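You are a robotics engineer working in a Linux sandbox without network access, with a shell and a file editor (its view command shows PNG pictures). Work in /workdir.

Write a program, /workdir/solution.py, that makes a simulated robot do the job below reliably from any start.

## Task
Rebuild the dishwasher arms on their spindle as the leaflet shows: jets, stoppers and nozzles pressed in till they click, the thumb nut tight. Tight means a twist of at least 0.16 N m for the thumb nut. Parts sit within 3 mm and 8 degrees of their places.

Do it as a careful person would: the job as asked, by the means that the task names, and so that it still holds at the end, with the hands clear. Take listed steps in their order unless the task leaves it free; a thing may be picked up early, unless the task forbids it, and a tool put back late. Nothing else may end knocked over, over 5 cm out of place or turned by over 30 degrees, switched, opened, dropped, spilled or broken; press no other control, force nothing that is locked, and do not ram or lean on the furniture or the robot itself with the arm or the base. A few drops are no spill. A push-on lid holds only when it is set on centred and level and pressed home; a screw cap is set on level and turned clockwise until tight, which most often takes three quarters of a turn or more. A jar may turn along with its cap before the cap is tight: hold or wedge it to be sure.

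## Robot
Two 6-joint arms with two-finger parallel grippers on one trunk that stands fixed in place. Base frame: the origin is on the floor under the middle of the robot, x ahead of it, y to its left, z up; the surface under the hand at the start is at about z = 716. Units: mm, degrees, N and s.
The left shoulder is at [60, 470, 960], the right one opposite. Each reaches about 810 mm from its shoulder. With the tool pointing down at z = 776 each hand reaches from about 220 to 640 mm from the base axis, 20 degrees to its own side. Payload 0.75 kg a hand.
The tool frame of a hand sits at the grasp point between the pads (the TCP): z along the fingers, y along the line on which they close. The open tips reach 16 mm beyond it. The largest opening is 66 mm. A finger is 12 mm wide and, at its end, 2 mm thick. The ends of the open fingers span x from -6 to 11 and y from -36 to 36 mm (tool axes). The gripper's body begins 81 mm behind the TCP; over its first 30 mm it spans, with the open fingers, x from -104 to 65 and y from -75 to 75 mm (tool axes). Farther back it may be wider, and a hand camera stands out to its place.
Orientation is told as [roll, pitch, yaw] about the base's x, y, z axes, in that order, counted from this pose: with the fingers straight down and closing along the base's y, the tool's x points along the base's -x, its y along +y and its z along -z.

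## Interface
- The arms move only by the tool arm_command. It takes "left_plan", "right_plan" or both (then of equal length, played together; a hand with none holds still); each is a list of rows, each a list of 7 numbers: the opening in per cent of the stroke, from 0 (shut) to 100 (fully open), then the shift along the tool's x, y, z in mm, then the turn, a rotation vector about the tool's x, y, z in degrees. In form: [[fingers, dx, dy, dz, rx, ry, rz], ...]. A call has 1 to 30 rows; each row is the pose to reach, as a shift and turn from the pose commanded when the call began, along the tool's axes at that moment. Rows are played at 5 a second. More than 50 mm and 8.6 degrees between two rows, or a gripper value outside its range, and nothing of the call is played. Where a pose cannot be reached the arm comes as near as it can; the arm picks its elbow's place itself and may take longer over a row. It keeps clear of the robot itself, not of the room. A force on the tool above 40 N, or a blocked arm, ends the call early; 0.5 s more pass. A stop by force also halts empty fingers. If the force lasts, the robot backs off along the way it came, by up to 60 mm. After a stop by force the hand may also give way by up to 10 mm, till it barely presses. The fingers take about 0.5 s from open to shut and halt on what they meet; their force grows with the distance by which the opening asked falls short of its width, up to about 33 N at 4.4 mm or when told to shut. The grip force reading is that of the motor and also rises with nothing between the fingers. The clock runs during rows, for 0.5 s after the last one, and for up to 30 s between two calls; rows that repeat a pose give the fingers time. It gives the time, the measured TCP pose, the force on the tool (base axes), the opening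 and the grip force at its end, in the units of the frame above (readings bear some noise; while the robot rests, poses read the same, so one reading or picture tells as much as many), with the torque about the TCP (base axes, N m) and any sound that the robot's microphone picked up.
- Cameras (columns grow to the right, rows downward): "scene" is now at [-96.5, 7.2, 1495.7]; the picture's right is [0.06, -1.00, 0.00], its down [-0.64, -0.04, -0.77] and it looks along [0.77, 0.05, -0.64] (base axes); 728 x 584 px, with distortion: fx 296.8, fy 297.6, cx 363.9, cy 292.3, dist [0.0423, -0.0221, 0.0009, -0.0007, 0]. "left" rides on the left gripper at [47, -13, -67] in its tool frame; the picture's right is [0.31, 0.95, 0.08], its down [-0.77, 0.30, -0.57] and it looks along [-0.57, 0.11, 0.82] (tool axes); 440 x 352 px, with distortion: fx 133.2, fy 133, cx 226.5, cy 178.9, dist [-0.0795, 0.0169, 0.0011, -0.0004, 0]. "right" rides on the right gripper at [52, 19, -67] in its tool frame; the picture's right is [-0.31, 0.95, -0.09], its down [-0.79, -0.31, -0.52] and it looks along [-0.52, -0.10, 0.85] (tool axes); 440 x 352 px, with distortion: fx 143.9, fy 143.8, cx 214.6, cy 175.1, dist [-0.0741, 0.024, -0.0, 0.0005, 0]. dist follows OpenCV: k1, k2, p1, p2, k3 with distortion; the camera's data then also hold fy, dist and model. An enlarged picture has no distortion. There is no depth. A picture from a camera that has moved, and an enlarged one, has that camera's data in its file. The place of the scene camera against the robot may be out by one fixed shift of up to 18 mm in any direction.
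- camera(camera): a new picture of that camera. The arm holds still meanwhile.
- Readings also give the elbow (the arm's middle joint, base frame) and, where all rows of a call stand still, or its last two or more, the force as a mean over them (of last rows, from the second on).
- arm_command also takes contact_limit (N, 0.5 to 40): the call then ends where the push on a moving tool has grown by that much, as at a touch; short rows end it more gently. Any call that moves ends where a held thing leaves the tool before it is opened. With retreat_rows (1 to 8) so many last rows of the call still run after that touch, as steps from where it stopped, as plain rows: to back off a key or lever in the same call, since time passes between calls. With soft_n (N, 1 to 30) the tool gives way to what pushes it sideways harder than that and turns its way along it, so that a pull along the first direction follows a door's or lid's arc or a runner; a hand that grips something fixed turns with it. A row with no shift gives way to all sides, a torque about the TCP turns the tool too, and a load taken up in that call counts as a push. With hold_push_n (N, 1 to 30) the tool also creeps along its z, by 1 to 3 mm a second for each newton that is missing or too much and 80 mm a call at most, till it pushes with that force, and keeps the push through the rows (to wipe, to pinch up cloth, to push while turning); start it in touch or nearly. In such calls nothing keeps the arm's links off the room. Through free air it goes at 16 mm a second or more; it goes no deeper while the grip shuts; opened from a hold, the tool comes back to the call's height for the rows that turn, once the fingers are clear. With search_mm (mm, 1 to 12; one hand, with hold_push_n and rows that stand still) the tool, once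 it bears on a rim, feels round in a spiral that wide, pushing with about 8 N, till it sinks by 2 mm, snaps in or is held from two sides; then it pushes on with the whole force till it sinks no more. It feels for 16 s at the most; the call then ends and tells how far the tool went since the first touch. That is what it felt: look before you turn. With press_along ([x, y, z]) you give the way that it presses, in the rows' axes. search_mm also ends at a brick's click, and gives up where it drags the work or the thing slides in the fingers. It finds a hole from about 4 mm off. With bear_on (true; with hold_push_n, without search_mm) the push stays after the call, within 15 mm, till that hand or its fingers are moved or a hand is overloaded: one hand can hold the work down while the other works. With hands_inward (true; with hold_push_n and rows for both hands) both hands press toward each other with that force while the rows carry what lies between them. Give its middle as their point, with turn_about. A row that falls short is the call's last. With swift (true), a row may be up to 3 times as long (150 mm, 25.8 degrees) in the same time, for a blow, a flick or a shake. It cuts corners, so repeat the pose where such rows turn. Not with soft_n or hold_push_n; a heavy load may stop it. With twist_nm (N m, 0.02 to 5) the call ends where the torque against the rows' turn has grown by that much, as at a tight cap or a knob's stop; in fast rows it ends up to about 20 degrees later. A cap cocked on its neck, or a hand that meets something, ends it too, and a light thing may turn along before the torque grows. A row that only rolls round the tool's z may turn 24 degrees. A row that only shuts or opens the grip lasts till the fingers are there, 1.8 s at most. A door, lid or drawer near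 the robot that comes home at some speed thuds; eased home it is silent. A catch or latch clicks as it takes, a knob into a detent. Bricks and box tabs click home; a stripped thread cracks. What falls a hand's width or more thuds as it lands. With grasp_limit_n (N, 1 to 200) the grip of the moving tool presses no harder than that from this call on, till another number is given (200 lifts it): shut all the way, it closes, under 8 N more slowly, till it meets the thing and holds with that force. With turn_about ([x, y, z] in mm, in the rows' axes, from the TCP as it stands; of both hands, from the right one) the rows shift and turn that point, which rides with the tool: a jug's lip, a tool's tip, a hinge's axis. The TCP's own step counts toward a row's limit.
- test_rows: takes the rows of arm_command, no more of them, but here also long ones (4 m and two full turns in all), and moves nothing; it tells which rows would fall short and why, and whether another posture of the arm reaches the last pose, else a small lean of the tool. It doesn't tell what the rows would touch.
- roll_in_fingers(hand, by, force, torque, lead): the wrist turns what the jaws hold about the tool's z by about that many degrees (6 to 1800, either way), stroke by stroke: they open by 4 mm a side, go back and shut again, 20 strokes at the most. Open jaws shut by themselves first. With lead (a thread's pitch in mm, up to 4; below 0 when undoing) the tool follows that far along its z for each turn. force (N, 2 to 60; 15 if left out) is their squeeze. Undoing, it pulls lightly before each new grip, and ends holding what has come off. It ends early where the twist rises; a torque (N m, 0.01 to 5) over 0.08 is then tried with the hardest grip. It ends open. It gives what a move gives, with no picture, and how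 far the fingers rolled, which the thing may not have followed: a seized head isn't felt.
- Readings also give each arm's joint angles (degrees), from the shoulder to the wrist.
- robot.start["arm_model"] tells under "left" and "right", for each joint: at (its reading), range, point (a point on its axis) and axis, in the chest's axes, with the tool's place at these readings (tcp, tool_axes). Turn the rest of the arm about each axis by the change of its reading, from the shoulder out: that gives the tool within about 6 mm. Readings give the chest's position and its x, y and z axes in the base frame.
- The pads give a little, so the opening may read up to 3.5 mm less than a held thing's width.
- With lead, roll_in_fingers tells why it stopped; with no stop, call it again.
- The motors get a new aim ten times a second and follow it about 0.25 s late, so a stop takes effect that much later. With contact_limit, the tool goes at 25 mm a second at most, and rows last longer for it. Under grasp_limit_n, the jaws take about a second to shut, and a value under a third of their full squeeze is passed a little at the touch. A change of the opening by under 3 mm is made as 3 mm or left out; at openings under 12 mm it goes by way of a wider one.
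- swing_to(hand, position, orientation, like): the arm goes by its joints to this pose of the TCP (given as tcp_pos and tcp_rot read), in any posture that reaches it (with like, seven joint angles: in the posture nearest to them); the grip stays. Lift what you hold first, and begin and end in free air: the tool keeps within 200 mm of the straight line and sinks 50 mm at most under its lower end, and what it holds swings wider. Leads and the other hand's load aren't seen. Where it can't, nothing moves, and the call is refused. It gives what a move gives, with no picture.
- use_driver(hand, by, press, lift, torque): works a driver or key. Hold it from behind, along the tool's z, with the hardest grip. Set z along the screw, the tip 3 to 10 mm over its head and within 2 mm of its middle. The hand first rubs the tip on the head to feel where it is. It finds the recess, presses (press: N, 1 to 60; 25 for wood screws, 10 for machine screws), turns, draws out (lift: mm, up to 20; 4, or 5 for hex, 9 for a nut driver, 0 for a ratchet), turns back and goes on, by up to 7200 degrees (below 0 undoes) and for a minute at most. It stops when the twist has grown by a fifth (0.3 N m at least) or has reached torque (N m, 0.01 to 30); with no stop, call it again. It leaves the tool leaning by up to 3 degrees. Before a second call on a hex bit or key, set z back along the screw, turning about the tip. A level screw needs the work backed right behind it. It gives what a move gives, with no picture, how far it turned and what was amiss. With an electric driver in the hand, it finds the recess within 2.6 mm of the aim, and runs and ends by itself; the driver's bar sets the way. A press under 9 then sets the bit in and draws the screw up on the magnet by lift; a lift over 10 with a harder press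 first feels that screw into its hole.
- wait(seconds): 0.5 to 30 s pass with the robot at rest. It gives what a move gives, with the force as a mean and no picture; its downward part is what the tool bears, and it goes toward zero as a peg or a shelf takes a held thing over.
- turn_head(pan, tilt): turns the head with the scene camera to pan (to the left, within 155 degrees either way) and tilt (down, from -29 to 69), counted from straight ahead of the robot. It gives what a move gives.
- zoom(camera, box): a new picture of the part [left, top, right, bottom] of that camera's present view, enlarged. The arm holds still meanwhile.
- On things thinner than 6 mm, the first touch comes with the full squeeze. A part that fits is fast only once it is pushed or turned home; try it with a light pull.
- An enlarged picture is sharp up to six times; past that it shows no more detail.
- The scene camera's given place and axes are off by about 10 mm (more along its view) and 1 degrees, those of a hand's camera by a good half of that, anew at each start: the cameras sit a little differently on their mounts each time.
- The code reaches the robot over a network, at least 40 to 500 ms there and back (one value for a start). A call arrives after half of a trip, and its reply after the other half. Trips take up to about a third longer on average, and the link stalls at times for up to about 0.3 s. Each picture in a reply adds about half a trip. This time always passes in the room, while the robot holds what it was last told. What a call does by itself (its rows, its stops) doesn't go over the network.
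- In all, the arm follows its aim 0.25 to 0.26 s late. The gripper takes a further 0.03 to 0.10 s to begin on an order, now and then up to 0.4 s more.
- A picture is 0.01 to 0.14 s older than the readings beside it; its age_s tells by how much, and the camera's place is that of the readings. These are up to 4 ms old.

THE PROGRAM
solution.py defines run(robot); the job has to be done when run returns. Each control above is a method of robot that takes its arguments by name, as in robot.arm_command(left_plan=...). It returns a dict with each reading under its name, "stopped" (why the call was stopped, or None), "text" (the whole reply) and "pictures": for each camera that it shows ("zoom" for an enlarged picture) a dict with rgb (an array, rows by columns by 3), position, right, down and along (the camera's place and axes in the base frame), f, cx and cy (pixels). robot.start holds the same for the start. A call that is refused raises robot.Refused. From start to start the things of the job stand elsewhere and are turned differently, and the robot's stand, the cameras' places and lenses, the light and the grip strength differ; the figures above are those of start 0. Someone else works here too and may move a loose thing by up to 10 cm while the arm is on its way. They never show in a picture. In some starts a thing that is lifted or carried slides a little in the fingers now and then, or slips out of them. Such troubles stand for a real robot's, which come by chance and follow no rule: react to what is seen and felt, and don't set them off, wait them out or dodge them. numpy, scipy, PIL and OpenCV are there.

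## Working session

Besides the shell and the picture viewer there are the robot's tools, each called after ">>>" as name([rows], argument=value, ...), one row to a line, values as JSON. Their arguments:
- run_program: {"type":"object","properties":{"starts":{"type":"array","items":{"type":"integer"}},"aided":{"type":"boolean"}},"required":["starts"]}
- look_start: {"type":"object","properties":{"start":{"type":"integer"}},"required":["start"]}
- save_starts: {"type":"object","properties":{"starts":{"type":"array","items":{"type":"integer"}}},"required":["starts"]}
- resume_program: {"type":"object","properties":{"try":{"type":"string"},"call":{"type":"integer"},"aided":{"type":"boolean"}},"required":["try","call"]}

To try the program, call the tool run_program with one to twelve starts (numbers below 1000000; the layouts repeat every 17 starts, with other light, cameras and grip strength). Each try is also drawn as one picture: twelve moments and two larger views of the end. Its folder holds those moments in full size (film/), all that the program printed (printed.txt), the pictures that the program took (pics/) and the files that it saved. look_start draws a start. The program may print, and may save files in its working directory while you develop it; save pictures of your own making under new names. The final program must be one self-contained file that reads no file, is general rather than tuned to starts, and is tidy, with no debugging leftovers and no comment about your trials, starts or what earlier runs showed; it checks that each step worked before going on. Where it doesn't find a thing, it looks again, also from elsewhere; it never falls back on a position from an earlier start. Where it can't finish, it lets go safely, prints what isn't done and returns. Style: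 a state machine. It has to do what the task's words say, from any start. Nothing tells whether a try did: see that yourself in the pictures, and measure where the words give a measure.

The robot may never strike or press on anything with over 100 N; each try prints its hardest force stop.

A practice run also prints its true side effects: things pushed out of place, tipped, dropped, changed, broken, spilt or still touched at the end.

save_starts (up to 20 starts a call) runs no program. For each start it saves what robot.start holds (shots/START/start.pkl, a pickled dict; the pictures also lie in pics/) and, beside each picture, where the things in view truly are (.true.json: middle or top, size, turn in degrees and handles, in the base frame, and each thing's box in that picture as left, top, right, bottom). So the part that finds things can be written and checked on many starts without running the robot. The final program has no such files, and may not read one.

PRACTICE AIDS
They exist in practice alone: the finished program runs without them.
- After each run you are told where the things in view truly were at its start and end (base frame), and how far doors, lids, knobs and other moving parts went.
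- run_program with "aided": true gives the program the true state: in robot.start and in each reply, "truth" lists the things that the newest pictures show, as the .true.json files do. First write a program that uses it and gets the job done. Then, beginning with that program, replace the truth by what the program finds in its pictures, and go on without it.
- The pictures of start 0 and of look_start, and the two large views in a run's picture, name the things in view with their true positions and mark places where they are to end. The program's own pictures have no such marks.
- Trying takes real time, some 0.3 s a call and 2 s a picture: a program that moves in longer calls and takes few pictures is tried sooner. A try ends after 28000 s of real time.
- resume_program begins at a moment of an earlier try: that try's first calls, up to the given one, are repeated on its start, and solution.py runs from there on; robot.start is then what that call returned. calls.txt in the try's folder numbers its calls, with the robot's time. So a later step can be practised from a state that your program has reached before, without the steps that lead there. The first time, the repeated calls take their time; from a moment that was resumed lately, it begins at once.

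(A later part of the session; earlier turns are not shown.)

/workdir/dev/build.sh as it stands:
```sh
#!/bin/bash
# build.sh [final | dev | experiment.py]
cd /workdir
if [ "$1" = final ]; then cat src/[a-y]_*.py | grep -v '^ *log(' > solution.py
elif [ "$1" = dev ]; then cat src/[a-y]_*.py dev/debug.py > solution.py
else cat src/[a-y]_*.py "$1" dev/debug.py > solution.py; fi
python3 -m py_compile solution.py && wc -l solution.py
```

>>> resume_program(try="078_start3011", call=980, aided=true)

```text
start 3011: the program ran to its end; ended at 2239 s after 1162 calls; force stops 0; side effects: none; picture: runs/079_start3011/film.png
truly, at the start (base frame, mm): thrust washer middle [486.0, 52.0, 723.0], turned -82.0 degrees; wash arm middle [608.0, -208.0, 733.0], turned -92.0 degrees; spacer bush middle [647.0, 81.0, 728.0], turned -67.0 degrees; rinse arm middle [545.0, -173.0, 730.0], turned -96.0 degrees; wash jet middle [344.0, 122.0, 737.0], turned 115.0 degrees; wash jet middle [361.0, 81.0, 737.0], turned -139.0 degrees; wash jet middle [386.0, 139.0, 737.0], turned -62.0 degrees; wash jet middle [403.0, 98.0, 737.0], turned 23.0 degrees; wash jet middle [427.0, 156.0, 737.0], turned 4.0 degrees; wash jet middle [363.0, -438.0, 737.0], turned -83.0 degrees; clean-out stopper middle [393.0, -404.0, 737.0], turned -67.0 degrees; clean-out stopper middle [426.0, -433.0, 737.0], turned -170.0 degrees; rinse nozzle middle [444.0, 115.0, 737.0], turned -142.0 degrees; rinse nozzle middle [367.0, -501.0, 737.0], turned -173.0 degrees; rinse nozzle middle [334.0, -472.0, 737.0], turned 155.0 degrees; rinse nozzle middle [397.0, -467.0, 737.0], turned 88.0 degrees
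truly, at the end (base frame, mm): thrust washer middle [465.0, -179.0, 758.0], turned -167.0 degrees; wash arm middle [465.0, -179.0, 774.0], turned -95.0 degrees; spacer bush middle [464.0, -179.0, 795.0], turned 148.0 degrees; rinse arm middle [464.0, -179.0, 813.0], turned -95.0 degrees; wash jet middle [470.0, -125.0, 782.0], turned 100.0 degrees; wash jet middle [456.0, -274.0, 782.0], turned -176.0 degrees; wash jet middle [473.0, -85.0, 782.0], turned 129.0 degrees; wash jet middle [460.0, -234.0, 782.0], turned 6.0 degrees; wash jet middle [477.0, -45.0, 782.0], turned -34.0 degrees; wash jet middle [453.0, -314.0, 782.0], turned -51.0 degrees; clean-out stopper middle [449.0, -353.0, 782.0], turned -14.0 degrees; clean-out stopper middle [481.0, -6.0, 782.0], turned -84.0 degrees; rinse nozzle middle [477.0, -39.0, 821.0], turned 179.0 degrees; rinse nozzle middle [457.0, -254.0, 821.0], turned -137.0 degrees; rinse nozzle middle [471.0, -104.0, 821.0], turned -152.0 degrees; rinse nozzle middle [451.0, -318.0, 821.0], turned 107.0 degrees
The spray arms are rebuilt.
```

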